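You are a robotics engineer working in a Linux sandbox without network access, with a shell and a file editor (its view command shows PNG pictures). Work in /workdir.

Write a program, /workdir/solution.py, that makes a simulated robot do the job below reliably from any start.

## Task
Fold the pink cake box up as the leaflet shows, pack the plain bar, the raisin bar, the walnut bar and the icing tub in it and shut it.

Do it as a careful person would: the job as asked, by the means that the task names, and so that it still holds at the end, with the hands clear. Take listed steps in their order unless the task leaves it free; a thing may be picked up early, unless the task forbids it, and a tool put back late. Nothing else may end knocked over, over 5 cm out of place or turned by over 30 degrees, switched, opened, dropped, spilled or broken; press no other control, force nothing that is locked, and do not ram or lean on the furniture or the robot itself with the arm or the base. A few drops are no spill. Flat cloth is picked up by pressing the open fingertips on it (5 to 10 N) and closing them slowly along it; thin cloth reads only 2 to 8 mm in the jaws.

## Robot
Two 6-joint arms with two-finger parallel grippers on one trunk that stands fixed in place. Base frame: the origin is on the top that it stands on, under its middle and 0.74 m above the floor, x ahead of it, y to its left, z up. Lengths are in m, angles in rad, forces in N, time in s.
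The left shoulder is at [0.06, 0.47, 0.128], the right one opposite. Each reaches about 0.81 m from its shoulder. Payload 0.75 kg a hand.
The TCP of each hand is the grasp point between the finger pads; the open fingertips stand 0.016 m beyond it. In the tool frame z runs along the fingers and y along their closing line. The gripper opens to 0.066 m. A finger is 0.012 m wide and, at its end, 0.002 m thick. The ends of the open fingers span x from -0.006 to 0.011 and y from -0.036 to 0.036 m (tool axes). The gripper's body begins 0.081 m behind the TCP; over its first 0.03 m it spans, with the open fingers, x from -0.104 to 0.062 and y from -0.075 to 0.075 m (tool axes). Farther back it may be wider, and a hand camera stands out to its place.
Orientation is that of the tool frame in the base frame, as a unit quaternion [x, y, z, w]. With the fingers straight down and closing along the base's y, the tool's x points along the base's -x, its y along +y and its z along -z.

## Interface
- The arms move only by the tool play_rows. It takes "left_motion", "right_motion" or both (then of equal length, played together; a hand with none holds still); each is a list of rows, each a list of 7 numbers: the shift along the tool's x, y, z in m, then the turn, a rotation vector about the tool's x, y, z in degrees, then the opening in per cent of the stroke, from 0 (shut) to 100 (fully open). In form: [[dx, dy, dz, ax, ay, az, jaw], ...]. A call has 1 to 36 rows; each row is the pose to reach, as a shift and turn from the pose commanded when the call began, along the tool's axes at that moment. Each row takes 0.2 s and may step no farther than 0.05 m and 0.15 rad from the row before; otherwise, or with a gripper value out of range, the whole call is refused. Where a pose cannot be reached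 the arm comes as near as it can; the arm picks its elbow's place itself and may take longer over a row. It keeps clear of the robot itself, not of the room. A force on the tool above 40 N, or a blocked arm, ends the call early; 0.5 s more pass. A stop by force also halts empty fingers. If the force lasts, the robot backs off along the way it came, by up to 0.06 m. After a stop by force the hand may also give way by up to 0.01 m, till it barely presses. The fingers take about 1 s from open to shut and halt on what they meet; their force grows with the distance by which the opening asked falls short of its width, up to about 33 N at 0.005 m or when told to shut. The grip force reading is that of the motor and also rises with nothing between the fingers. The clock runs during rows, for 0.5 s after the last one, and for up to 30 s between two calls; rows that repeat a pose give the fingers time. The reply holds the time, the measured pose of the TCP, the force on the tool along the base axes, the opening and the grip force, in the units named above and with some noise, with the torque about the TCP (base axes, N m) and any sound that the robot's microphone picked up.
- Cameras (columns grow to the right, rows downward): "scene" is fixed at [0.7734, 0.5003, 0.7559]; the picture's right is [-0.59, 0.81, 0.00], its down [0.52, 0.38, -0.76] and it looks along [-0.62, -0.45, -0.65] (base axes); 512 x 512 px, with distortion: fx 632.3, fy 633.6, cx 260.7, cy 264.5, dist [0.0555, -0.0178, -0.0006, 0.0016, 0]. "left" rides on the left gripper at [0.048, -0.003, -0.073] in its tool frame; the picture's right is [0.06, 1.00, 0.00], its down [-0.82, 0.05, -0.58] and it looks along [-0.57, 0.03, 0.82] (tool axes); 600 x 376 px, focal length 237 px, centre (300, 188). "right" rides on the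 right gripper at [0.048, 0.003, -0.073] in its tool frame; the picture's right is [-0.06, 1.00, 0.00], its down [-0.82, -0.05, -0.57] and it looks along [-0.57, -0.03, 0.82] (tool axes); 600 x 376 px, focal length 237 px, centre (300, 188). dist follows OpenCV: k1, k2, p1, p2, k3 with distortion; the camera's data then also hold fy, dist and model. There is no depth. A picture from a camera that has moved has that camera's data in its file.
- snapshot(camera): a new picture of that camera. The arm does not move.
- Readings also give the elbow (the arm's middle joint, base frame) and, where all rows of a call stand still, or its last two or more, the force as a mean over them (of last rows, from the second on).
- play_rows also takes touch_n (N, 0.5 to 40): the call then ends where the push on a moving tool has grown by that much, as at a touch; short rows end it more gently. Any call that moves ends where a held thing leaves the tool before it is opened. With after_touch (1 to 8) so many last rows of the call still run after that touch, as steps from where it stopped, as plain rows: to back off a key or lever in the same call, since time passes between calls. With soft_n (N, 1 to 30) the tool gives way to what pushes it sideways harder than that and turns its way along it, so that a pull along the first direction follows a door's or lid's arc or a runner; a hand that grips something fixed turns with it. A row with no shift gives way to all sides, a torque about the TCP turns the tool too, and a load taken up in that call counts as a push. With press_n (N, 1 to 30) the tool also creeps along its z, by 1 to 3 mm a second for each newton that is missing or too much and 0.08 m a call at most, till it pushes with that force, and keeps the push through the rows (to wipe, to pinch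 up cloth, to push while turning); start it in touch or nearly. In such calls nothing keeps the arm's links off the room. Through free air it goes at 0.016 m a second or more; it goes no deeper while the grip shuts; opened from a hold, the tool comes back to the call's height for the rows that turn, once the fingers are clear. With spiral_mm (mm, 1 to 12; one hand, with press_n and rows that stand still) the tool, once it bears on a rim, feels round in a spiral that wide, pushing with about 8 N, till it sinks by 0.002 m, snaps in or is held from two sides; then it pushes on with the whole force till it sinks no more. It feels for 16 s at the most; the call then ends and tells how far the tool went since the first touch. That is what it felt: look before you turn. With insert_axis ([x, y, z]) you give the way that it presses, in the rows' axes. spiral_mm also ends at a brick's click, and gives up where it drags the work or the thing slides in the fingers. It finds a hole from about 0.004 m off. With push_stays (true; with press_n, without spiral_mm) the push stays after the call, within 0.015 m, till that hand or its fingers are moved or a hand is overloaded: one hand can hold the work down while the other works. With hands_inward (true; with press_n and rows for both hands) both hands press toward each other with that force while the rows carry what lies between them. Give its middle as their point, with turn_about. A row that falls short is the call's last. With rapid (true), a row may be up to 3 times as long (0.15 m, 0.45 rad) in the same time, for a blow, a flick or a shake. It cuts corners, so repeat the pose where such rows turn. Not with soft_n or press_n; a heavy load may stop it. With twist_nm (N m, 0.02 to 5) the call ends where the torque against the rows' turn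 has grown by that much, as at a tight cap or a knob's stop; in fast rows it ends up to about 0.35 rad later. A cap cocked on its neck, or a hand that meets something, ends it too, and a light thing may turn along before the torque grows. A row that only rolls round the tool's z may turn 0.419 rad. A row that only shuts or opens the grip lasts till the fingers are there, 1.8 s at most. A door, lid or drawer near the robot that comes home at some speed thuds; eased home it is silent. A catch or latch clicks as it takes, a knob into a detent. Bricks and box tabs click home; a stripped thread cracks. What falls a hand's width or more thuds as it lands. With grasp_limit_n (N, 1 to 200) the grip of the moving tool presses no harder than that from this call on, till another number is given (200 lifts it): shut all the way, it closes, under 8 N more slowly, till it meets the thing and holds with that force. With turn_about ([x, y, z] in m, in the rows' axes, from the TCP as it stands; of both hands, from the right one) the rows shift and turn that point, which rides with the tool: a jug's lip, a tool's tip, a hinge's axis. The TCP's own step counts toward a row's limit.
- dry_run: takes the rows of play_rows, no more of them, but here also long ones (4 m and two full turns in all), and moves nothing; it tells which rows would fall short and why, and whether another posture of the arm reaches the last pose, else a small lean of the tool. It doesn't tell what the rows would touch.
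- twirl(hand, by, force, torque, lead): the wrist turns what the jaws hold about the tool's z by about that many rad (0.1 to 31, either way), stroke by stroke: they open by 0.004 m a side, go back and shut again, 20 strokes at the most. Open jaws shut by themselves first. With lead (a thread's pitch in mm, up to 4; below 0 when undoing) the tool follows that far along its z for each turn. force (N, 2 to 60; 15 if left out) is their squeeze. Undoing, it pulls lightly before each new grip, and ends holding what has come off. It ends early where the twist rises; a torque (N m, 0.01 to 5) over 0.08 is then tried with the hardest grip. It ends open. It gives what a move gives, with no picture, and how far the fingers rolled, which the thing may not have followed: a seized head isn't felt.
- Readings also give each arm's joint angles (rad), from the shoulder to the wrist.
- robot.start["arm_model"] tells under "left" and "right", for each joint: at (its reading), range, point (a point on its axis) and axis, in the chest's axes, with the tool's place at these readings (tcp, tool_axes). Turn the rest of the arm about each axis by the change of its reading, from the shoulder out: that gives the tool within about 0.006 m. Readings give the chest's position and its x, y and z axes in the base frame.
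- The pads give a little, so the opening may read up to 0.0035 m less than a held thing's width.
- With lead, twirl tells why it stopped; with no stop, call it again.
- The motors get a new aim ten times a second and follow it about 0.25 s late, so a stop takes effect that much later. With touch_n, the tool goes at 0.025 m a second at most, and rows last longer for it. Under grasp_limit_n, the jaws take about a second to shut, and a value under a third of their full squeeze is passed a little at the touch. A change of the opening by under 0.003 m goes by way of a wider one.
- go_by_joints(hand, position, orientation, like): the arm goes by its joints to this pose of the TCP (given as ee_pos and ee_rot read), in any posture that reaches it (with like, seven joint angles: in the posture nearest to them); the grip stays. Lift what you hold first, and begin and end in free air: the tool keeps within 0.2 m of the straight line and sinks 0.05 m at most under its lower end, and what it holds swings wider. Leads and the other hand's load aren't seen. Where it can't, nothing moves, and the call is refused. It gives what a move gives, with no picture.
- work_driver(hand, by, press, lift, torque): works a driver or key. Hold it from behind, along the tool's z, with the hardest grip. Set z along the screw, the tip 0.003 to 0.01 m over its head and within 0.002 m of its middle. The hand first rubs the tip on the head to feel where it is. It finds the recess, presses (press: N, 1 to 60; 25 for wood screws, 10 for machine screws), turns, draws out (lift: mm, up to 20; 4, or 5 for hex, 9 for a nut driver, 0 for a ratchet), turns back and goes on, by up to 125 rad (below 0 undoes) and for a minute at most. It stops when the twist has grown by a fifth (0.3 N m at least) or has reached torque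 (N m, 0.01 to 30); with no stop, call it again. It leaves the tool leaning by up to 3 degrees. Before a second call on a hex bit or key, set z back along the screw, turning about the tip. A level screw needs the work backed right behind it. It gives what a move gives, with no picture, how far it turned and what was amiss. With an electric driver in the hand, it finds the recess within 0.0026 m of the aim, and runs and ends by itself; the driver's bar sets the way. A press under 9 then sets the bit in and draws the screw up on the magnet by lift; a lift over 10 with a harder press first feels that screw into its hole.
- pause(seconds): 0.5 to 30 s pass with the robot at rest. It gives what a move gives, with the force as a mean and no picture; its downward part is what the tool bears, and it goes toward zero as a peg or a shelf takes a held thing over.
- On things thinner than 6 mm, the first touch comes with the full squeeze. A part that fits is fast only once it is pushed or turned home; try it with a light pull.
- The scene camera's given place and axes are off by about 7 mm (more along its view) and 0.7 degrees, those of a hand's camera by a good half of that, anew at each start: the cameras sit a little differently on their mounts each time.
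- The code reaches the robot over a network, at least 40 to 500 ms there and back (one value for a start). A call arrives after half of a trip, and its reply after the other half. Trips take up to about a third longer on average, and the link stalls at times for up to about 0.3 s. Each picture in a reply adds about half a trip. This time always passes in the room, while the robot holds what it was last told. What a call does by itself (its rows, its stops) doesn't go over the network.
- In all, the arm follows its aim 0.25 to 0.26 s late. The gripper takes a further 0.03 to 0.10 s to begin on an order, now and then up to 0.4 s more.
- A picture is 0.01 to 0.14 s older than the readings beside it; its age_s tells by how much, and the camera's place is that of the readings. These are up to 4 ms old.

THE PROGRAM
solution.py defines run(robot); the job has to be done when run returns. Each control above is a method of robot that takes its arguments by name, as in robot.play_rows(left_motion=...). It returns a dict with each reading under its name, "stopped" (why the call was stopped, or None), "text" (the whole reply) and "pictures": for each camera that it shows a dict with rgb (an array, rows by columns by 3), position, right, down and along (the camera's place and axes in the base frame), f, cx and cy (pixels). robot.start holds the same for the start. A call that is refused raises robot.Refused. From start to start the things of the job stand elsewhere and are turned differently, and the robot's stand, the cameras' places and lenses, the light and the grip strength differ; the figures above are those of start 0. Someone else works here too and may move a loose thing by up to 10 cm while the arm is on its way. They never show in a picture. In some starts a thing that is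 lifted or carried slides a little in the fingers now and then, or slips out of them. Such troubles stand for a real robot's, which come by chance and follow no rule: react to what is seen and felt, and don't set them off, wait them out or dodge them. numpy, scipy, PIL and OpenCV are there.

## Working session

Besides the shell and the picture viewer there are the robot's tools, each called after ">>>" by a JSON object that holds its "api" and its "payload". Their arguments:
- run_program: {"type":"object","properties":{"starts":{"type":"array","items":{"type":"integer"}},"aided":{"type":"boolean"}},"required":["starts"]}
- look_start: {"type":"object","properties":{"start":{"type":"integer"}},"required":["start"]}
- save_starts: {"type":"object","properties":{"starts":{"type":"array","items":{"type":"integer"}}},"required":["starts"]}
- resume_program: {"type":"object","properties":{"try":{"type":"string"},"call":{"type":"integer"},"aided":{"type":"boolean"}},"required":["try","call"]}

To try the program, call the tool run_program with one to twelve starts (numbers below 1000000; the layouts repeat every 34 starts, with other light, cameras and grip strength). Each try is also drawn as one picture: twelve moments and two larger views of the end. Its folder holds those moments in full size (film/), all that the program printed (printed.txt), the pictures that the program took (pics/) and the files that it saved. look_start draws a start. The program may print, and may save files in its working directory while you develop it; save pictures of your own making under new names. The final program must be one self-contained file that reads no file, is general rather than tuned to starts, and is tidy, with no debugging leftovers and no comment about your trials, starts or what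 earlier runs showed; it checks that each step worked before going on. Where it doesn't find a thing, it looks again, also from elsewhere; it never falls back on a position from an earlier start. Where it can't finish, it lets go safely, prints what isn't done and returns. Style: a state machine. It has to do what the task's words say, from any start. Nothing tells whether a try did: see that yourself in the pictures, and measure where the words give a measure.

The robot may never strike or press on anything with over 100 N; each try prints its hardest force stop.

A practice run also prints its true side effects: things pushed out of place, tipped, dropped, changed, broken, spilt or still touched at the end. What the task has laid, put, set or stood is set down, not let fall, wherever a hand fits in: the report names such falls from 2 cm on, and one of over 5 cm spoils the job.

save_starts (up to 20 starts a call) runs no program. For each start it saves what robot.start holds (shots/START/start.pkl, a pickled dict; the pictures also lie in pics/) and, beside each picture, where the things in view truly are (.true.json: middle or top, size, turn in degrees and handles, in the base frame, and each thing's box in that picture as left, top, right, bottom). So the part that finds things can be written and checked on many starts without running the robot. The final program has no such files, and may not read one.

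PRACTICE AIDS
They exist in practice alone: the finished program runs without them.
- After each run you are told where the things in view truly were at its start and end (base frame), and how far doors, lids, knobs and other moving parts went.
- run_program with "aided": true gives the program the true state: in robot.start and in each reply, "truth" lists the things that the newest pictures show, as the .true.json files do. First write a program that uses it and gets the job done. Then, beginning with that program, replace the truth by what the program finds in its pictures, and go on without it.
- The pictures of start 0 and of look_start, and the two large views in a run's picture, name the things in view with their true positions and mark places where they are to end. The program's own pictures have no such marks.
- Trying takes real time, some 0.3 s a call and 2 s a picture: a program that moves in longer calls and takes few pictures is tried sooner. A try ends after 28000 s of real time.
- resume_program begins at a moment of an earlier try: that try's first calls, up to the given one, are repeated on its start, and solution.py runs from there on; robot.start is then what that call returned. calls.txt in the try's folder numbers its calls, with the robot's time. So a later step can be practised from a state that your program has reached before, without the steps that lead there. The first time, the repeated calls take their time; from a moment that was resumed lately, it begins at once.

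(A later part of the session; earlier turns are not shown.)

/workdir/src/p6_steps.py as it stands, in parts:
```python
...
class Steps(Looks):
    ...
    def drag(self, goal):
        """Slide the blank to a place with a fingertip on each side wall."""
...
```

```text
truly, at the start (base frame, m): pink cake box middle [0.242, -0.075, 0.001], turned 73.0 degrees; plain bar middle [0.269, 0.298, 0.02], turned 89.0 degrees; pink cake box inside top [0.238, -0.074, 0.002], turned 73.0 degrees; raisin bar middle [0.198, 0.315, 0.02], turned 81.0 degrees; walnut bar middle [0.125, 0.308, 0.02], turned 90.0 degrees; icing tub middle [0.057, 0.318, 0.021], turned 86.0 degrees; pink cake box left front ear middle [0.29, -0.216, 0.001], turned to -0.0 degrees (shut 90.0, open 0.0); small cutting board middle [0.165, 0.31, 0.005], turned 86.0 degrees; pink cake box left inner wall middle [0.187, -0.252, 0.001], turned to 0.0 degrees (shut 90.0, open 0.0); pink cake box left wall top middle [0.196, -0.223, 0.001], turned to 0.0 degrees (shut 90.0, open 0.0); pink cake box left outer wall middle [0.205, -0.194, 0.001], turned to 0.0 degrees (shut 90.0, open 0.0); pink cake box right inner wall middle [0.296, 0.102, 0.001], turned to 0.0 degrees (shut 90.0, open 0.0); pink cake box front wall middle [0.327, -0.101, 0.001], turned to 0.0 degrees (shut 90.0, open 0.0); pink cake box right wall top middle [0.287, 0.073, 0.001], turned to 0.0 degrees (shut 90.0, open 0.0)
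truly, at the end (base frame, m): small cutting board middle [0.165, 0.31, 0.005], turned 86.0 degrees; pink cake box right wall top middle [0.25, 0.098, 0.058], turned to 87.8 degrees (shut 90.0, open 0.0); pink cake box left wall top middle [0.233, -0.089, 0.058], turned to 90.9 degrees (shut 90.0, open 0.0); pink cake box right outer wall middle [0.25, 0.1, 0.03], turned to 89.5 degrees (shut 90.0, open 0.0); pink cake box right lid wing middle [0.248, 0.091, 0.035], turned to 91.1 degrees (shut 90.0, open 0.0); pink cake box left outer wall middle [0.233, -0.091, 0.03], turned to 89.5 degrees (shut 90.0, open 0.0); pink cake box left lid wing middle [0.233, -0.082, 0.035], turned to 90.9 degrees (shut 90.0, open 0.0); pink cake box left inner wall middle [0.234, -0.086, 0.03], turned to 88.4 degrees (shut 90.0, open 0.0)
truly, parts that move: pink cake box left front ear turns from 90 (shut) to 0 (open) degrees: -0 at the start, -59 to 157 on the way, 89.5 at the end; pink cake box left inner wall turns from 90 (shut) to 0 (open) degrees: 0 at the start, 0 to 104.1 on the way, 88.4 at the end; pink cake box left wall top turns from 90 (shut) to 0 (open) degrees: 0 at the start, 0 to 103 on the way, 90.9 at the end; pink cake box left outer wall turns from 90 (shut) to 0 (open) degrees: 0 at the start, -0.2 to 90.4 on the way, 89.5 at the end; pink cake box right inner wall turns from 90 (shut) to 0 (open) degrees: 0 at the start, 0 to 105.6 on the way, 91.5 at the end; pink cake box front wall turns from 90 (shut) to 0 (open) degrees: 0 at the start, -4.6 to 157.5 on the way, 90.5 at the end; pink cake box right wall top turns from 90 (shut) to 0 (open) degrees: 0 at the start, 0 to 99.8 on the way, 87.8 at the end; pink cake box left back ear turns from 90 (shut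) to 0 (open) degrees: 0 at the start, -50 to 154.4 on the way, 89.5 at the end
DONE done {'line the box up for the back wall': 4} real 2462s

start 11: the program ran to its end; ended at 1366 s after 690 calls; force stops 1, the hardest at 42 N; side effects: none; picture: runs/045_start11/film.png
truly, at the start (base frame, m): pink cake box middle [0.197, -0.042, 0.001], turned 105.0 degrees; plain bar middle [0.277, 0.281, 0.02], turned 89.0 degrees; pink cake box inside top [0.193, -0.043, 0.002], turned 105.0 degrees; raisin bar middle [0.206, 0.298, 0.02], turned 81.0 degrees; walnut bar middle [0.133, 0.291, 0.02], turned 90.0 degrees; icing tub middle [0.065, 0.301, 0.021], turned 86.0 degrees; small cutting board middle [0.172, 0.293, 0.005], turned 86.0 degrees; pink cake box left inner wall middle [0.244, -0.222, 0.001], turned to 0.0 degrees (shut 90.0, open 0.0); pink cake box left wall top middle [0.236, -0.193, 0.001], turned to 0.0 degrees (shut 90.0, open 0.0); pink cake box left front ear middle [0.312, -0.137, 0.001], turned to -0.0 degrees (shut 90.0, open 0.0); pink cake box left outer wall middle [0.228, -0.163, 0.001], turned to 0.0 degrees (shut 90.0, open 0.0); pink cake box right inner wall middle [0.149, 0.137, 0.001], turned to 0.0 degrees (shut 90.0, open 0.0); pink cake box right front ear middle [0.251, 0.096, 0.001], turned to -0.0 degrees (shut 90.0, open 0.0); pink cake box left back ear middle [0.142, -0.181, 0.001], turned to 0.0 degrees (shut 90.0, open 0.0); pink cake box right wall top middle [0.157, 0.108, 0.001], turned to 0.0 degrees (shut 90.0, open 0.0)
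truly, at the end (base frame, m): small cutting board middle [0.172, 0.293, 0.005], turned 86.0 degrees; pink cake box right wall top middle [0.237, 0.096, 0.058], turned to 87.8 degrees (shut 90.0, open 0.0); pink cake box left wall top middle [0.237, -0.091, 0.058], turned to 91.1 degrees (shut 90.0, open 0.0); pink cake box right outer wall middle [0.237, 0.098, 0.03], turned to 89.5 degrees (shut 90.0, open 0.0); pink cake box right inner wall middle [0.237, 0.093, 0.03], turned to 91.5 degrees (shut 90.0, open 0.0); pink cake box right lid wing middle [0.238, 0.089, 0.035], turned to 93.3 degrees (shut 90.0, open 0.0); pink cake box left outer wall middle [0.237, -0.094, 0.03], turned to 89.5 degrees (shut 90.0, open 0.0); pink cake box left lid wing middle [0.239, -0.085, 0.035], turned to 91.1 degrees (shut 90.0, open 0.0); pink cake box left inner wall middle [0.237, -0.088, 0.03], turned to 88.1 degrees (shut 90.0, open 0.0)
truly, parts that move: pink cake box left inner wall turns from 90 (shut) to 0 (open) degrees: 0 at the start, 0 to 105.2 on the way, 88.1 at the end; pink cake box left wall top turns from 90 (shut) to 0 (open) degrees: 0 at the start, 0 to 101.9 on the way, 91.1 at the end; pink cake box left front ear turns from 90 (shut) to 0 (open) degrees: -0 at the start, -54.3 to 155 on the way, 89.5 at the end; pink cake box left outer wall turns from 90 (shut) to 0 (open) degrees: 0 at the start, -0.3 to 90.5 on the way, 89.5 at the end; pink cake box right inner wall turns from 90 (shut) to 0 (open) degrees: 0 at the start, 0 to 105.3 on the way, 91.5 at the end; pink cake box right front ear turns from 90 (shut) to 0 (open) degrees: -0 at the start, -48.5 to 153.1 on the way, 89.5 at the end; pink cake box left back ear turns from 90 (shut) to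 0 (open) degrees: 0 at the start, -37.7 to 157.6 on the way, 89.6 at the end; pink cake box right wall top turns from 90 (shut) to 0 (open) degrees: 0 at the start, 0 to 101.5 on the way, 87.8 at the end
DONE done {'line the box up for the back wall': 4, 'fold the back wall': 2, 'line the box up for the front wall': 3, 'fold the right ears': 2, 'roll the right wall': 2} real 2221s

start 13: the program ran to its end; ended at 1216 s after 628 calls; force stops 0; side effects: none; picture: runs/045_start13/film.png
truly, at the start (base frame, m): pink cake box middle [0.193, -0.041, 0.001], turned 68.0 degrees; plain bar middle [0.229, 0.267, 0.02], turned 81.0 degrees; pink cake box inside top [0.189, -0.039, 0.002], turned 68.0 degrees; raisin bar middle [0.161, 0.293, 0.02], turned 73.0 degrees; walnut bar middle [0.088, 0.297, 0.02], turned 82.0 degrees; icing tub middle [0.022, 0.316, 0.021], turned 78.0 degrees; small cutting board middle [0.128, 0.293, 0.005], turned 78.0 degrees; pink cake box left front ear middle [0.228, -0.185, 0.001], turned to -0.0 degrees (shut 90.0, open 0.0); pink cake box right inner wall middle [0.263, 0.131, 0.001], turned to 0.0 degrees (shut 90.0, open 0.0); pink cake box right wall top middle [0.252, 0.103, 0.001], turned to 0.0 degrees (shut 90.0, open 0.0); pink cake box right back ear middle [0.157, 0.104, 0.001], turned to 0.0 degrees (shut 90.0, open 0.0); pink cake box left inner wall middle [0.122, -0.212, 0.001], turned to 0.0 degrees (shut 90.0, open 0.0); pink cake box right outer wall middle [0.24, 0.075, 0.001], turned to 0.0 degrees (shut 90.0, open 0.0); pink cake box left wall top middle [0.134, -0.184, 0.001], turned to 0.0 degrees (shut 90.0, open 0.0); pink cake box right lid wing middle [0.067, 0.129, 0.001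], turned to 0.0 degrees (shut 90.0, open 0.0)
truly, at the end (base frame, m): small cutting board middle [0.128, 0.293, 0.005], turned 78.0 degrees; pink cake box left wall top middle [0.238, -0.097, 0.058], turned to 88.2 degrees (shut 90.0, open 0.0); pink cake box right wall top middle [0.243, 0.09, 0.058], turned to 88.3 degrees (shut 90.0, open 0.0); pink cake box left front ear middle [0.273, -0.098, 0.029], turned to 89.5 degrees (shut 90.0, open 0.0); pink cake box left outer wall middle [0.238, -0.1, 0.03], turned to 89.5 degrees (shut 90.0, open 0.0); pink cake box right outer wall middle [0.243, 0.092, 0.03], turned to 89.5 degrees (shut 90.0, open 0.0); pink cake box left lid wing middle [0.237, -0.09, 0.037], turned to 92.2 degrees (shut 90.0, open 0.0); pink cake box left inner wall middle [0.238, -0.095, 0.03], turned to 91.0 degrees (shut 90.0, open 0.0); pink cake box right lid wing middle [0.241, 0.084, 0.037], turned to 90.1 degrees (shut 90.0, open 0.0); pink cake box right inner wall middle [0.243, 0.087, 0.03], turned to 91.0 degrees (shut 90.0, open 0.0)
truly, parts that move: pink cake box left front ear turns from 90 (shut) to 0 (open) degrees: -0 at the start, -63.9 to 156.8 on the way, 89.5 at the end; pink cake box right inner wall turns from 90 (shut) to 0 (open) degrees: 0 at the start, 0 to 104.7 on the way, 91 at the end; pink cake box right wall top turns from 90 (shut) to 0 (open) degrees: 0 at the start, 0 to 102 on the way, 88.3 at the end; pink cake box right back ear turns from 90 (shut) to 0 (open) degrees: 0 at the start, -56.8 to 148.5 on the way, 89.5 at the end; pink cake box left inner wall turns from 90 (shut) to 0 (open) degrees: 0 at the start, 0 to 105.9 on the way, 91 at the end; pink cake box right outer wall turns from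 90 (shut) to 0 (open) degrees: 0 at the start, 0 to 90.4 on the way, 89.5 at the end; pink cake box left wall top turns from 90 (shut) to 0 (open) degrees: 0 at the start, 0 to 100.9 on the way, 88.2 at the end; pink cake box right lid wing turns from 90 (shut) to 0 (open) degrees: 0 at the start, -28.9 to 160 on the way, 90.1 at the end
DONE done {'fold the right ears': 2} real 2038s

start 16: the program ran to its end; ended at 1351 s after 577 calls; force stops 0; side effects: none; picture: runs/045_start16/film.png
truly, at the start (base frame, m): pink cake box middle [0.225, -0.061, 0.001], turned 84.0 degrees; plain bar middle [0.27, 0.255, 0.02], turned 81.0 degrees; pink cake box inside top [0.221, -0.06, 0.002], turned 84.0 degrees; raisin bar middle [0.202, 0.281, 0.02], turned 73.0 degrees; walnut bar middle [0.129, 0.284, 0.02], turned 82.0 degrees; icing tub middle [0.062, 0.303, 0.021], turned 78.0 degrees; pink cake box left inner wall middle [0.207, -0.245, 0.001], turned to 0.0 degrees (shut 90.0, open 0.0); pink cake box left front ear middle [0.301, -0.189, 0.001], turned to -0.0 degrees (shut 90.0, open 0.0); pink cake box left wall top middle [0.21, -0.215, 0.001], turned to 0.0 degrees (shut 90.0, open 0.0); small cutting board middle [0.168, 0.281, 0.005], turned 78.0 degrees; pink cake box left outer wall middle [0.213, -0.185, 0.001], turned to 0.0 degrees (shut 90.0, open 0.0); pink cake box right inner wall middle [0.244, 0.124, 0.001], turned to 0.0 degrees (shut 90.0, open 0.0)
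truly, at the end (base frame, m): small cutting board middle [0.168, 0.281, 0.005], turned 78.0 degrees; pink cake box right wall top middle [0.239, 0.093, 0.058], turned to 88.2 degrees (shut 90.0, open 0.0); pink cake box left wall top middle [0.228, -0.094, 0.058], turned to 89.9 degrees (shut 90.0, open 0.0); pink cake box left outer wall middle [0.228, -0.097, 0.03], turned to 89.5 degrees (shut 90.0, open 0.0); pink cake box right outer wall middle [0.239, 0.095, 0.03], turned to 89.5 degrees (shut 90.0, open 0.0); pink cake box left inner wall middle [0.229, -0.091, 0.03], turned to 89.3 degrees (shut 90.0, open 0.0); pink cake box right inner wall middle [0.239, 0.09, 0.03], turned to 91.0 degrees (shut 90.0, open 0.0); pink cake box left lid wing middle [0.231, -0.087, 0.035], turned to 93.5 degrees (shut 90.0, open 0.0); pink cake box right lid wing middle [0.24, 0.085, 0.035], turned to 93.3 degrees (shut 90.0, open 0.0)
truly, parts that move: pink cake box left inner wall turns from 90 (shut) to 0 (open) degrees: 0 at the start, 0 to 105.8 on the way, 89.3 at the end; pink cake box left front ear turns from 90 (shut) to 0 (open) degrees: -0 at the start, -65.7 to 153.4 on the way, 89.5 at the end; pink cake box left wall top turns from 90 (shut) to 0 (open) degrees: 0 at the start, 0 to 103.5 on the way, 89.9 at the end; pink cake box left outer wall turns from 90 (shut) to 0 (open) degrees: 0 at the start, -0.3 to 90.5 on the way, 89.5 at the end; pink cake box right inner wall turns from 90 (shut) to 0 (open) degrees: 0 at the start, 0 to 105.7 on the way, 91 at the end; pink cake box left back ear turns from 90 (shut) to 0 (open) degrees: 0 at the start, -37.8 to 147 on the way, 89.6 at the end; pink cake box back wall turns from 90 (shut) to 0 (open) degrees: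 -0 at the start, -2.9 to 155.2 on the way, 91.3 at the end; pink cake box front wall turns from 90 (shut) to 0 (open) degrees: 0 at the start, -3.9 to 159.4 on the way, 89.1 at the end
DONE done {} real 2136s

start 19: the program ran to its end; ended at 354 s after 182 calls; force stops 0; side effects: none; picture: runs/045_start19/film.png
truly, at the start (base frame, m): pink cake box middle [0.138, -0.133, 0.001], turned 105.0 degrees; plain bar middle [0.237, 0.271, 0.02], turned 96.0 degrees; pink cake box inside top [0.134, -0.134, 0.002], turned 105.0 degrees; raisin bar middle [0.165, 0.279, 0.02], turned 88.0 degrees; walnut bar middle [0.093, 0.264, 0.02], turned 97.0 degrees; icing tub middle [0.024, 0.265, 0.021], turned 93.0 degrees; pink cake box left inner wall middle [0.186, -0.312, 0.001], turned to 0.0 degrees (shut 90.0, open 0.0); pink cake box left front ear middle [0.254, -0.226, 0.001], turned to -0.0 degrees (shut 90.0, open 0.0); pink cake box left wall top middle [0.178, -0.283, 0.001], turned to 0.0 degrees (shut 90.0, open 0.0); pink cake box left outer wall middle [0.17, -0.253, 0.001], turned to 0.0 degrees (shut 90.0, open 0.0); small cutting board middle [0.132, 0.271, 0.005], turned 93.0 degrees; pink cake box left back ear middle [0.084, -0.272, 0.001], turned to 0.0 degrees (shut 90.0, open 0.0); pink cake box front wall middle [0.224, -0.11, 0.001], turned to 0.0 degrees (shut 90.0, open 0.0)
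truly, at the end (base frame, m): pink cake box middle [0.139, -0.125, 0.001], turned 105.0 degrees; plain bar middle [0.237, 0.271, 0.02], turned 96.0 degrees; pink cake box inside top [0.135, -0.126, 0.002], turned 105.0 degrees; raisin bar middle [0.165, 0.279, 0.02], turned 88.0 degrees; walnut bar middle [0.093, 0.264, 0.02], turned 97.0 degrees; icing tub middle [0.024, 0.265, 0.021], turned 93.0 degrees; pink cake box left inner wall middle [0.188, -0.303, 0.001], turned to 0.0 degrees (shut 90.0, open 0.0); pink cake box left wall top middle [0.18, -0.274, 0.001], turned to 0.0 degrees (shut 90.0, open 0.0); pink cake box left front ear middle [0.256, -0.217, 0.001], turned to 0.0 degrees (shut 90.0, open 0.0); pink cake box left outer wall middle [0.172, -0.245, 0.001], turned to -0.0 degrees (shut 90.0, open 0.0); small cutting board middle [0.132, 0.271, 0.005], turned 93.0 degrees; pink cake box left back ear middle [0.086, -0.264, 0.001], turned to 0.0 degrees (shut 90.0, open 0.0); pink cake box front wall middle [0.225, -0.101, 0.001], turned to 0.0 degrees (shut 90.0, open 0.0)
truly, parts that move: pink cake box left inner wall turns from 90 (shut) to 0 (open) degrees: 0 at the start, 0 to 0 on the way, 0 at the end; pink cake box left front ear turns from 90 (shut) to 0 (open) degrees: -0 at the start, -0 to -0 on the way, 0 at the end; pink cake box left wall top turns from 90 (shut) to 0 (open) degrees: 0 at the start, 0 to 0 on the way, 0 at the end; pink cake box left outer wall turns from 90 (shut) to 0 (open) degrees: 0 at the start, 0 to 0 on the way, -0 at the end; pink cake box left back ear turns from 90 (shut) to 0 (open) degrees: 0 at the start, 0 to 0 on the way, 0 at the end; pink cake box front wall turns from 90 (shut) to 0 (open) degrees: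 0 at the start, 0 to 0 on the way, 0 at the end; pink cake box back wall turns from 90 (shut) to 0 (open) degrees: -0 at the start, -0 to -0 on the way, -0 at the end; pink cake box right front ear turns from 90 (shut) to 0 (open) degrees: -0 at the start, -0 to -0 on the way, -0 at the end
FAILED Failed('could not line the box up for the back wall') back wall {'line the box up for the back wall': 8} real 482s

start 22: the program ran to its end; ended at 1120 s after 543 calls; force stops 0; side effects: none; picture: runs/045_start22/film.png
truly, at the start (base frame, m): pink cake box middle [0.188, -0.152, 0.001], turned 81.0 degrees; plain bar middle [0.252, 0.292, 0.02], turned 100.0 degrees; pink cake box inside top [0.184, -0.151, 0.002], turned 81.0 degrees; raisin bar middle [0.18, 0.296, 0.02], turned 92.0 degrees; walnut bar middle [0.109, 0.275, 0.02], turned 101.0 degrees; icing tub middle [0.04, 0.272, 0.021], turned 97.0 degrees; pink cake box left front ear middle [0.257, -0.285, 0.001], turned to -0.0 degrees (shut 90.0, open 0.0); pink cake box left inner wall middle [0.16, -0.336, 0.001], turned to 0.0 degrees (shut 90.0, open 0.0); pink cake box left wall top middle [0.164, -0.306, 0.001], turned to 0.0 degrees (shut 90.0, open 0.0); small cutting board middle [0.148, 0.285, 0.005], turned 97.0 degrees; pink cake box left outer wall middle [0.169, -0.275, 0.001], turned to 0.0 degrees (shut 90.0, open 0.0); pink cake box front wall middle [0.276, -0.166, 0.001], turned to 0.0 degrees (shut 90.0, open 0.0); pink cake box left back ear middle [0.083, -0.257, 0.001], turned to 0.0 degrees (shut 90.0, open 0.0); pink cake box right inner wall middle [0.217, 0.031, 0.001], turned to 0.0 degrees (shut 90.0, open 0.0)
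truly, at the end (base frame, m): small cutting board middle [0.148, 0.285, 0.005], turned 97.0 degrees; pink cake box left wall top middle [0.239, -0.096, 0.058], turned to 88.5 degrees (shut 90.0, open 0.0); pink cake box right wall top middle [0.259, 0.09, 0.058], turned to 88.5 degrees (shut 90.0, open 0.0); pink cake box left outer wall middle [0.239, -0.099, 0.03], turned to 89.5 degrees (shut 90.0, open 0.0); pink cake box left lid wing middle [0.237, -0.09, 0.036], turned to 91.0 degrees (shut 90.0, open 0.0); pink cake box left inner wall middle [0.239, -0.094, 0.03], turned to 90.8 degrees (shut 90.0, open 0.0); pink cake box right outer wall middle [0.26, 0.092, 0.03], turned to 89.5 degrees (shut 90.0, open 0.0); pink cake box right lid wing middle [0.256, 0.083, 0.036], turned to 91.7 degrees (shut 90.0, open 0.0); pink cake box right front ear middle [0.294, 0.086, 0.029], turned to 89.5 degrees (shut 90.0, open 0.0)
truly, parts that move: pink cake box left front ear turns from 90 (shut) to 0 (open) degrees: -0 at the start, -41.6 to 153.2 on the way, 89.5 at the end; pink cake box left inner wall turns from 90 (shut) to 0 (open) degrees: 0 at the start, 0 to 106.1 on the way, 90.8 at the end; pink cake box left wall top turns from 90 (shut) to 0 (open) degrees: 0 at the start, 0 to 101.3 on the way, 88.5 at the end; pink cake box left outer wall turns from 90 (shut) to 0 (open) degrees: 0 at the start, -0.1 to 90.5 on the way, 89.5 at the end; pink cake box front wall turns from 90 (shut) to 0 (open) degrees: 0 at the start, -3.1 to 153.1 on the way, 88.3 at the end; pink cake box left back ear turns from 90 (shut) to 0 (open) degrees: 0 at the start, -41 to 148.2 on the way, 89.5 at the end; pink cake box right inner wall turns from 90 (shut) to 0 (open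) degrees: 0 at the start, 0 to 105.3 on the way, 90.8 at the end; pink cake box back wall turns from 90 (shut) to 0 (open) degrees: -0 at the start, -1.6 to 155.3 on the way, 86.7 at the end
DONE done {} real 1821s

start 25: the program ran to its end; ended at 1336 s after 681 calls; force stops 0; side effects: none; picture: runs/045_start25/film.png
truly, at the start (base frame, m): pink cake box middle [0.198, -0.034, 0.001], turned 57.0 degrees; plain bar middle [0.207, 0.276, 0.02], turned 85.0 degrees; pink cake box inside top [0.195, -0.032, 0.002], turned 57.0 degrees; raisin bar middle [0.138, 0.298, 0.02], turned 77.0 degrees; walnut bar middle [0.065, 0.296, 0.02], turned 86.0 degrees; pink cake box right front ear middle [0.338, 0.018, 0.001], turned to -0.0 degrees (shut 90.0, open 0.0); pink cake box right outer wall middle [0.266, 0.07, 0.001], turned to 0.0 degrees (shut 90.0, open 0.0); pink cake box right wall top middle [0.283, 0.096, 0.001], turned to 0.0 degrees (shut 90.0, open 0.0); pink cake box front wall middle [0.273, -0.083, 0.001], turned to 0.0 degrees (shut 90.0, open 0.0); pink cake box right inner wall middle [0.3, 0.121, 0.001], turned to 0.0 degrees (shut 90.0, open 0.0); pink cake box right back ear middle [0.191, 0.115, 0.001], turned to 0.0 degrees (shut 90.0, open 0.0); pink cake box back wall middle [0.123, 0.015, 0.001], turned to -0.0 degrees (shut 90.0, open 0.0); pink cake box left front ear middle [0.205, -0.183, 0.001], turned to -0.0 degrees (shut 90.0, open 0.0); pink cake box left outer wall middle [0.13, -0.138, 0.001], turned to 0.0 degrees (shut 90.0, open 0.0); pink cake box right lid wing middle [0.107, 0.156, 0.001], turned to 0.0 degrees (shut 90.0, open 0.0); pink cake box left wall top middle [0.113, -0.164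, 0.001], turned to 0.0 degrees (shut 90.0, open 0.0)
truly, at the end (base frame, m): pink cake box middle [0.204, -0.003, 0.001], turned 90.0 degrees; plain bar middle [0.179, -0.048, 0.012], turned 89.0 degrees; pink cake box inside top [0.2, -0.003, 0.002], turned 90.0 degrees; raisin bar middle [0.166, 0.027, 0.012], turned 89.0 degrees; walnut bar middle [0.224, -0.049, 0.012], turned 93.0 degrees; icing tub middle [0.21, 0.041, 0.013], turned -166.0 degrees; small cutting board middle [0.104, 0.296, 0.005], turned 82.0 degrees; pink cake box right lid wing middle [0.168, 0.084, 0.116], turned to 91.2 degrees (shut 90.0, open 0.0); pink cake box left lid wing middle [0.168, -0.09, 0.116], turned to 91.0 degrees (shut 90.0, open 0.0); pink cake box right wall top middle [0.204, 0.091, 0.058], turned to 87.8 degrees (shut 90.0, open 0.0); pink cake box left wall top middle [0.204, -0.097, 0.058], turned to 88.0 degrees (shut 90.0, open 0.0); pink cake box left front ear middle [0.239, -0.096, 0.029], turned to 89.5 degrees (shut 90.0, open 0.0); pink cake box right outer wall middle [0.204, 0.093, 0.03], turned to 89.5 degrees (shut 90.0, open 0.0); pink cake box left outer wall middle [0.204, -0.099, 0.03], turned to 89.5 degrees (shut 90.0, open 0.0); pink cake box right inner wall middle [0.204, 0.089, 0.03], turned to 92.6 degrees (shut 90.0, open 0.0); pink cake box left inner wall middle [0.204, -0.094, 0.03], turned to 91.3 degrees (shut 90.0, open 0.0)
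truly, parts that move: pink cake box right front ear turns from 90 (shut) to 0 (open) degrees: -0 at the start, -44.9 to 153.1 on the way, 89.5 at the end; pink cake box right outer wall turns from 90 (shut) to 0 (open) degrees: 0 at the start, 0 to 90.4 on the way, 89.5 at the end; pink cake box right wall top turns from 90 (shut) to 0 (open) degrees: 0 at the start, 0 to 100.5 on the way, 87.8 at the end; pink cake box front wall turns from 90 (shut) to 0 (open) degrees: 0 at the start, -1.3 to 153.9 on the way, 88.8 at the end; pink cake box right inner wall turns from 90 (shut) to 0 (open) degrees: 0 at the start, 0 to 106.6 on the way, 92.6 at the end; pink cake box right back ear turns from 90 (shut) to 0 (open) degrees: 0 at the start, -31.2 to 150.4 on the way, 89.5 at the end; pink cake box back wall turns from 90 (shut) to 0 (open) degrees: -0 at the start, -1.3 to 156.4 on the way, 84.4 at the end; pink cake box left front ear turns from 90 (shut) to 0 (open) degrees: -0 at the start, -44.9 to 158.1 on the way, 89.5 at the end
FAILED Failed('could not slide the tray to the things') shutting {'line the box up for the back wall': 3, 'roll the right wall': 2, 'slide the tray to the things': 8} real 2174s

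start 28: the program ran to its end; ended at 1686 s after 776 calls; force stops 0; side effects: none; picture: runs/045_start28/film.png
truly, at the start (base frame, m): pink cake box middle [0.214, -0.05, 0.001], turned 92.0 degrees; plain bar middle [0.241, 0.295, 0.02], turned 105.0 degrees; pink cake box inside top [0.21, -0.05, 0.002], turned 92.0 degrees; raisin bar middle [0.168, 0.292, 0.02], turned 97.0 degrees; walnut bar middle [0.1, 0.266, 0.02], turned 106.0 degrees; icing tub middle [0.031, 0.257, 0.021], turned 102.0 degrees; small cutting board middle [0.137, 0.279, 0.005], turned 102.0 degrees; pink cake box left inner wall middle [0.222, -0.235, 0.001], turned to 0.0 degrees (shut 90.0, open 0.0); pink cake box left front ear middle [0.307, -0.167, 0.001], turned to -0.0 degrees (shut 90.0, open 0.0); pink cake box left wall top middle [0.22, -0.205, 0.001], turned to 0.0 degrees (shut 90.0, open 0.0); pink cake box left outer wall middle [0.219, -0.174, 0.001], turned to 0.0 degrees (shut 90.0, open 0.0); pink cake box right inner wall middle [0.207, 0.136, 0.001], turned to 0.0 degrees (shut 90.0, open 0.0); pink cake box right wall top middle [0.208, 0.105, 0.001], turned to 0.0 degrees (shut 90.0, open 0.0); pink cake box right front ear middle [0.298, 0.074, 0.001], turned to -0.0 degrees (shut 90.0, open 0.0); pink cake box right outer wall middle [0.21, 0.074, 0.001], turned to 0.0 degrees (shut 90.0, open 0.0); pink cake box left back ear middle [0.131, -0.174, 0.001], turned to 0.0 degrees (shut 90.0, open 0.0)
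truly, at the end (base frame, m): small cutting board middle [0.137, 0.279, 0.005], turned 102.0 degrees; pink cake box left wall top middle [0.24, -0.094, 0.058], turned to 89.8 degrees (shut 90.0, open 0.0); pink cake box right wall top middle [0.258, 0.093, 0.058], turned to 88.2 degrees (shut 90.0, open 0.0); pink cake box left outer wall middle [0.239, -0.096, 0.03], turned to 89.5 degrees (shut 90.0, open 0.0); pink cake box right outer wall middle [0.258, 0.095, 0.03], turned to 89.5 degrees (shut 90.0, open 0.0); pink cake box left inner wall middle [0.24, -0.091, 0.03], turned to 89.5 degrees (shut 90.0, open 0.0); pink cake box left lid wing middle [0.242, -0.086, 0.035], turned to 92.8 degrees (shut 90.0, open 0.0); pink cake box right inner wall middle [0.258, 0.09, 0.03], turned to 91.1 degrees (shut 90.0, open 0.0); pink cake box right lid wing middle [0.259, 0.086, 0.035], turned to 92.2 degrees (shut 90.0, open 0.0)
truly, parts that move: pink cake box left inner wall turns from 90 (shut) to 0 (open) degrees: 0 at the start, 0 to 106.3 on the way, 89.5 at the end; pink cake box left front ear turns from 90 (shut) to 0 (open) degrees: -0 at the start, -61.3 to 157.1 on the way, 89.5 at the end; pink cake box left wall top turns from 90 (shut) to 0 (open) degrees: 0 at the start, 0 to 100.3 on the way, 89.8 at the end; pink cake box left outer wall turns from 90 (shut) to 0 (open) degrees: 0 at the start, -5.2 to 90.5 on the way, 89.5 at the end; pink cake box right inner wall turns from 90 (shut) to 0 (open) degrees: 0 at the start, 0 to 105.6 on the way, 91.1 at the end; pink cake box right wall top turns from 90 (shut) to 0 (open) degrees: 0 at the start, 0 to 101.9 on the way, 88.2 at the end; pink cake box right front ear turns from 90 (shut) to 0 (open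) degrees: -0 at the start, -52.7 to 155.2 on the way, 89.5 at the end; pink cake box right outer wall turns from 90 (shut) to 0 (open) degrees: 0 at the start, -0.1 to 90.5 on the way, 89.5 at the end
DONE done {'line the box up for the back wall': 2, 'fold the back wall': 2, 'fold the right ears': 2, 'roll the left wall': 3} real 2823s

start 33: the program ran to its end; ended at 1363 s after 676 calls; force stops 1, the hardest at 41 N; side effects: none; picture: runs/045_start33/film.png
truly, at the start (base frame, m): pink cake box middle [0.199, -0.048, 0.001], turned 116.0 degrees; plain bar middle [0.25, 0.269, 0.02], turned 82.0 degrees; pink cake box inside top [0.195, -0.05, 0.002], turned 116.0 degrees; raisin bar middle [0.182, 0.295, 0.02], turned 74.0 degrees; walnut bar middle [0.109, 0.297, 0.02], turned 83.0 degrees; icing tub middle [0.042, 0.315, 0.021], turned 79.0 degrees; pink cake box left inner wall middle [0.281, -0.215, 0.001], turned to 0.0 degrees (shut 90.0, open 0.0); small cutting board middle [0.148, 0.294, 0.005], turned 79.0 degrees; pink cake box left wall top middle [0.267, -0.187, 0.001], turned to 0.0 degrees (shut 90.0, open 0.0); pink cake box right front ear middle [0.224, 0.099, 0.001], turned to -0.0 degrees (shut 90.0, open 0.0); pink cake box left outer wall middle [0.254, -0.16, 0.001], turned to 0.0 degrees (shut 90.0, open 0.0); pink cake box left back ear middle [0.173, -0.195, 0.001], turned to 0.0 degrees (shut 90.0, open 0.0); pink cake box left front ear middle [0.331, -0.117, 0.001], turned to -0.0 degrees (shut 90.0, open 0.0); pink cake box right inner wall middle [0.116, 0.118, 0.001], turned to 0.0 degrees (shut 90.0, open 0.0); pink cake box right wall top middle [0.13, 0.091, 0.001], turned to 0.0 degrees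 (shut 90.0, open 0.0); pink cake box right outer wall middle [0.143, 0.063, 0.001], turned to 0.0 degrees (shut 90.0, open 0.0)
truly, at the end (base frame, m): pink cake box middle [0.197, -0.002, 0.001], turned 91.0 degrees; plain bar middle [0.186, -0.046, 0.012], turned 86.0 degrees; pink cake box inside top [0.193, -0.002, 0.002], turned 91.0 degrees; raisin bar middle [0.179, 0.045, 0.012], turned 75.0 degrees; walnut bar middle [0.226, -0.051, 0.012], turned 88.0 degrees; icing tub middle [0.223, 0.026, 0.013], turned 109.0 degrees; small cutting board middle [0.148, 0.294, 0.005], turned 79.0 degrees; pink cake box left lid wing middle [0.163, -0.089, 0.117], turned to 92.5 degrees (shut 90.0, open 0.0); pink cake box right lid wing middle [0.162, 0.085, 0.117], turned to 89.8 degrees (shut 90.0, open 0.0); pink cake box left wall top middle [0.198, -0.096, 0.058], turned to 88.7 degrees (shut 90.0, open 0.0); pink cake box right wall top middle [0.196, 0.092, 0.058], turned to 88.4 degrees (shut 90.0, open 0.0); pink cake box left outer wall middle [0.198, -0.098, 0.03], turned to 89.5 degrees (shut 90.0, open 0.0); pink cake box right outer wall middle [0.196, 0.094, 0.03], turned to 89.6 degrees (shut 90.0, open 0.0); pink cake box left inner wall middle [0.198, -0.093, 0.03], turned to 90.6 degrees (shut 90.0, open 0.0); pink cake box right inner wall middle [0.196, 0.09, 0.03], turned to 92.0 degrees (shut 90.0, open 0.0)
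truly, parts that move: pink cake box left inner wall turns from 90 (shut) to 0 (open) degrees: 0 at the start, 0 to 105.4 on the way, 90.6 at the end; pink cake box left wall top turns from 90 (shut) to 0 (open) degrees: 0 at the start, 0 to 100.1 on the way, 88.7 at the end; pink cake box right front ear turns from 90 (shut) to 0 (open) degrees: -0 at the start, -67.6 to 152.8 on the way, 89.6 at the end; pink cake box left outer wall turns from 90 (shut) to 0 (open) degrees: 0 at the start, -0.4 to 90.5 on the way, 89.5 at the end; pink cake box left back ear turns from 90 (shut) to 0 (open) degrees: 0 at the start, -49.9 to 155.3 on the way, 89.5 at the end; pink cake box left front ear turns from 90 (shut) to 0 (open) degrees: -0 at the start, -67.6 to 156.4 on the way, 89.6 at the end; pink cake box right inner wall turns from 90 (shut) to 0 (open) degrees: 0 at the start, 0 to 105.6 on the way, 92 at the end; pink cake box right wall top turns from 90 (shut) to 0 (open) degrees: 0 at the start, 0 to 100.3 on the way, 88.4 at the end
FAILED Failed('could not slide the tray to the things') shutting {'fold the right ears': 2, 'slide the tray to the things': 8, 'pack the icing tub': 2} real 2194s
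```

```bash
cd /workdir
for k in 1 25 33; do echo "--- $k"; grep -E "^==|Trying|STOP|SOUND" runs/045_start$k/out.txt | sed -E 's/== //; s/t=[0-9]* //; s/(fe|be)[+-]=(8[4-9]|90) //g; s/(out|top|in)[+-]=(8[7-9]|9[0-3])( |$)//g; s/; the commanded.*//; s/\(the readings.*//' | cut -c1-150 | awk '!/slide the tray to the things [4-8]/'; done
```

```text
--- 1
line the box up for the back wall 1 [64]  box[ 297. -100.   25.] 
  STOP[85] stopped in row 6 (left hand): the force on the tool passed its limit at 40 N 
Trying to fold the back wall: stopped in row 6 (left hand): the force on the tool passed its limit at 40 N 
fold the back wall 1 [96]  box[289. -89.  14.] tilt4 z6 be-=5 back=5
line the box up for the back wall 2 [113]  box[303. -96.  25.] tilt4 z5 be-=5 back=4
fold the back wall 2 [148]  box[312. -96.  23.] be-=-20 back=84 wing-=7 lid=-39 be+=-31
line the box up for the front wall 1 [169]  box[318. -94.   7.] be-=-20 back=83 wing-=7 lid=-43 be+=-31
line the box up for the front wall 2 [188]  box[327. -91.   1.] be-=-20 back=83 wing-=7 lid=-43 be+=-32
fold the front wall 1 [216]  box[325. -94.   0.] fe-=-31 front=94 be-=-20 back=83 wing-=7 fe+=-26 lid=-43 be+=-31
  STOP[226] stopped in row 20 (left hand): the force on the tool passed its limit at 40 N 
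Trying to fold the right ears: stopped in row 20 (left hand): the force on the tool passed its limit at 40 N 
fold the right ears 1 [235]  box[315. -99.  -6.] fe-=4 front=94 be-=-20 back=83 wing-=7 fe+=-26 lid=-43 be+=-31
line the box up for the ears 1 [253]  box[324. -94.  -1.] fe-=4 be-=-20 back=83 wing-=7 fe+=-26 lid=-43 be+=-31
  STOP[266] stopped in row 1 (right hand): the held thing left the tool
Trying to fold the right ears: stopped in row 1 (right hand): the held thing left the tool
fold the right ears 2 [275]  box[324. -96.  -1.] front=86 be-=-20 back=83 wing-=7 fe+=-26 lid=-43 be+=-30
fold the right ears 3 [299]  box[324. -98.  -2.] front=86 be-=94 back=83 wing-=16 fe+=-26 lid=-45
fold the left ears 1 [338]  box[329. -98.  -3.] be-=92 back=83 wing-=11 lid=-40 be+=86
line the box up for the side walls 1 [356]  box[324. -92.   1.] be-=92 back=83 wing-=11 lid=-40 be+=86
  SOUND[397] heard click, click
roll the right wall 1 [405]  box[325. -96.   1.] back=86 wing-=11 lid=-41 be+=86
  STOP[426] stopped in row 2 (left hand): the held thing left the tool
Trying to roll the left wall: stopped in row 2 (left hand): the held thing left the tool
roll the left wall 1 [435]  box[326. -95.   1.] in+=26 top+=60 back=86 wing-=12 out+=52 lid=-41
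  SOUND[462] heard click, click
roll the left wall 2 [470]  box[326. -94.   1.] back=86 wing-=12 lid=-41
slide the tray to the things 1 [484]  box[238.  -3.   0.] front=90 back=86 wing-=12 lid=-42 be+=90
fold the right wing 1 [517]  box[239.  -6.  -1.] front=90 back=90 wing-=93 lid=-38 be+=90
fold the left wing 1 [551]  box[241.  -4.  -1.] front=90 back=90 wing-=93 lid=-31 wing+=92
pack the plain bar 1 [575]  box[240.  -4.  -1.] front=90 back=90 wing-=93 lid=-31 wing+=92
pack the raisin bar 1 [601]  box[240.  -4.  -1.] front=90 back=90 wing-=93 lid=-31 wing+=92
pack the walnut bar 1 [627]  box[241.  -4.  -1.] front=90 back=90 wing-=93 lid=-31 wing+=92
pack the icing tub 1 [654]  box[241.  -3.  -1.] front=90 back=90 wing-=93 lid=-31 wing+=92
crease the tuck 1 [678]  box[251.  -7.  -7.] front=90 back=90 wing-=93 lid=14 wing+=92 tuck=49
slide the tray to the things 2 [692]  box[183. -35.   2.] front=90 back=90 wing-=92 lid=13 wing+=92 tuck=63
  STOP[695] stopped in row 2 (left hand): the force on the tool passed its limit at 49 N 
Trying to slide the tray to the things: stopped in row 2 (left hand): the force on the tool passed its limit at 49 N 
slide the tray to the things 3 [702]  box[159. -67.   9.] front=90 back=90 wing-=92 lid=11 wing+=92 tuck=62
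--- 25
line the box up for the back wall 1 [62]  box[ 244. -101.    2.] 
line the box up for the back wall 2 [80]  box[ 280. -105.   16.] 
line the box up for the back wall 3 [96]  box[ 297. -100.   22.] 
fold the back wall 1 [135]  box[300. -92.  21.] be+=-30 back=83 lid=-41 be-=-27
line the box up for the front wall 1 [156]  box[326. -85.   1.] be+=-31 back=83 lid=-43 be-=-27
fold the front wall 1 [185]  box[325. -87.   0.] fe+=-23 front=92 be+=-30 back=83 fe-=-23 lid=-43 be-=-27
fold the right ears 1 [226]  box[333. -86.   3.] fe+=-22 front=88 back=83 fe-=92 wing-=-10 lid=-38 be-=88
fold the left ears 1 [269]  box[335. -85.   4.] back=83 fe-=92 wing-=-10 lid=-40 be-=88
line the box up for the side walls 1 [290]  box[323. -94.   0.] back=83 fe-=92 wing-=-10 lid=-40 be-=88
  STOP[312] stopped in row 1 (right hand): the held thing left the tool
Trying to roll the right wall: stopped in row 1 (right hand): the held thing left the tool
roll the right wall 1 [321]  box[324. -96.   1.] front=91 back=85 out-=51 top-=59 in-=26 wing-=-10 lid=-41 be-=88
  SOUND[345] heard click, click
roll the right wall 2 [353]  box[325. -98.   1.] back=86 wing-=-10 lid=-41 be-=90
  SOUND[377] heard click, click
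roll the left wall 1 [385]  box[326. -97.   1.] back=86 wing-=-10 lid=-41 be-=90
slide the tray to the things 1 [398]  box[236.   0.   0.] front=91 back=86 wing-=-10 lid=-41
fold the right wing 1 [429]  box[238.  -2.   0.] front=90 back=86 wing-=92 lid=-32
fold the left wing 1 [457]  box[238.   1.   0.] front=90 back=86 wing+=91 wing-=92 lid=-31 be-=90
pack the plain bar 1 [481]  box[238.   0.   0.] front=90 back=86 wing+=91 wing-=92 lid=-31 be-=90
pack the raisin bar 1 [509]  box[236.   1.   1.] front=90 back=86 wing+=91 wing-=92 lid=-31
pack the walnut bar 1 [536]  box[236.   1.   1.] front=89 back=86 wing+=91 wing-=92 lid=-31 be-=90
pack the icing tub 1 [563]  box[236.   3.   1.] front=89 back=86 wing+=91 wing-=92 lid=-31 be-=90
crease the tuck 1 [588]  box[251.   2.  -3.] back=86 wing+=91 wing-=92 lid=14 tuck=49
slide the tray to the things 2 [602]  box[212.  -4.   4.] front=89 back=86 wing+=88 wing-=92 lid=9 tuck=64
slide the tray to the things 3 [616]  box[216.  -1.   4.] front=89 back=86 wing+=89 wing-=92 lid=7 tuck=65
--- 33
line the box up for the back wall 1 [56]  box[299. -96.  26.] 
fold the back wall 1 [94]  box[306. -89.  23.] be-=-27 wing-=8 back=84 lid=-44 be+=-33
line the box up for the front wall 1 [110]  box[323. -89.   2.] be-=-27 wing-=8 back=83 lid=-45 be+=-33
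fold the front wall 1 [137]  box[321. -91.   1.] fe+=-37 be-=-27 fe-=-37 wing-=8 back=83 lid=-45 front=95 be+=-33
fold the right ears 1 [180]  box[315. -93.  -7.] fe+=-36 be-=2 fe-=-3 wing-=8 back=83 lid=-46 front=96 be+=-33
line the box up for the ears 1 [200]  box[322. -98.   0.] fe+=-36 be-=2 fe-=-3 wing-=8 back=83 lid=-46 be+=-30
fold the right ears 2 [242]  box[ 322. -100.   -1.] fe+=-36 fe-=91 wing-=12 back=83 lid=-51 front=92
fold the left ears 1 [282]  box[323. -99.   0.] fe-=91 wing-=9 back=85 lid=-44 be+=84
  SOUND[308] heard click, click
roll the right wall 1 [316]  box[ 325. -101.    0.] wing-=9 back=86 lid=-44 be+=84
roll the left wall 1 [350]  box[ 325. -102.    0.] in+=96 top+=83 wing-=9 back=86 lid=-44
  SOUND[356] heard click, click
latch the left wall 1 [362]  box[ 325. -103.    0.] wing-=9 back=86 lid=-44 front=91 be+=90
slide the tray to the things 1 [373]  box[237.   0.  -1.] wing-=9 back=86 lid=-46 front=91 be+=90
fold the right wing 1 [403]  box[237.  -1.  -1.] wing-=94 back=87 lid=-34 front=91 be+=90
fold the left wing 1 [434]  box[239.   2.  -1.] wing-=93 back=87 lid=-33 front=91 wing+=90
pack the plain bar 1 [461]  box[238.   2.  -1.] wing-=93 back=87 lid=-33 front=91 wing+=90
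pack the raisin bar 1 [489]  box[236.   3.   0.] wing-=93 back=87 lid=-33 front=91 wing+=90
pack the walnut bar 1 [515]  box[237.   3.   0.] wing-=93 back=87 lid=-33 front=91 wing+=90
  STOP[523] stopped in row 15 (left hand): the force on the tool passed its limit at 41 N 
Trying to pack the icing tub: stopped in row 15 (left hand): the force on the tool passed its limit at 41 N 
pack the icing tub 1 [530]  box[237.   3.   0.] wing-=93 back=87 lid=-33 wing+=90
pack the icing tub 2 [555]  box[237.   5.   0.] wing-=93 back=87 lid=-33 front=91 wing+=90
crease the tuck 1 [580]  box[250.   3.  -5.] wing-=93 back=87 lid=13 tuck=49 wing+=90
slide the tray to the things 2 [594]  box[187.   0.   0.] wing-=93 back=87 lid=12 front=91 tuck=64 wing+=90
slide the tray to the things 3 [606]  box[206.  -2.   0.] wing-=93 back=87 lid=9 front=91 tuck=64 wing+=90
```

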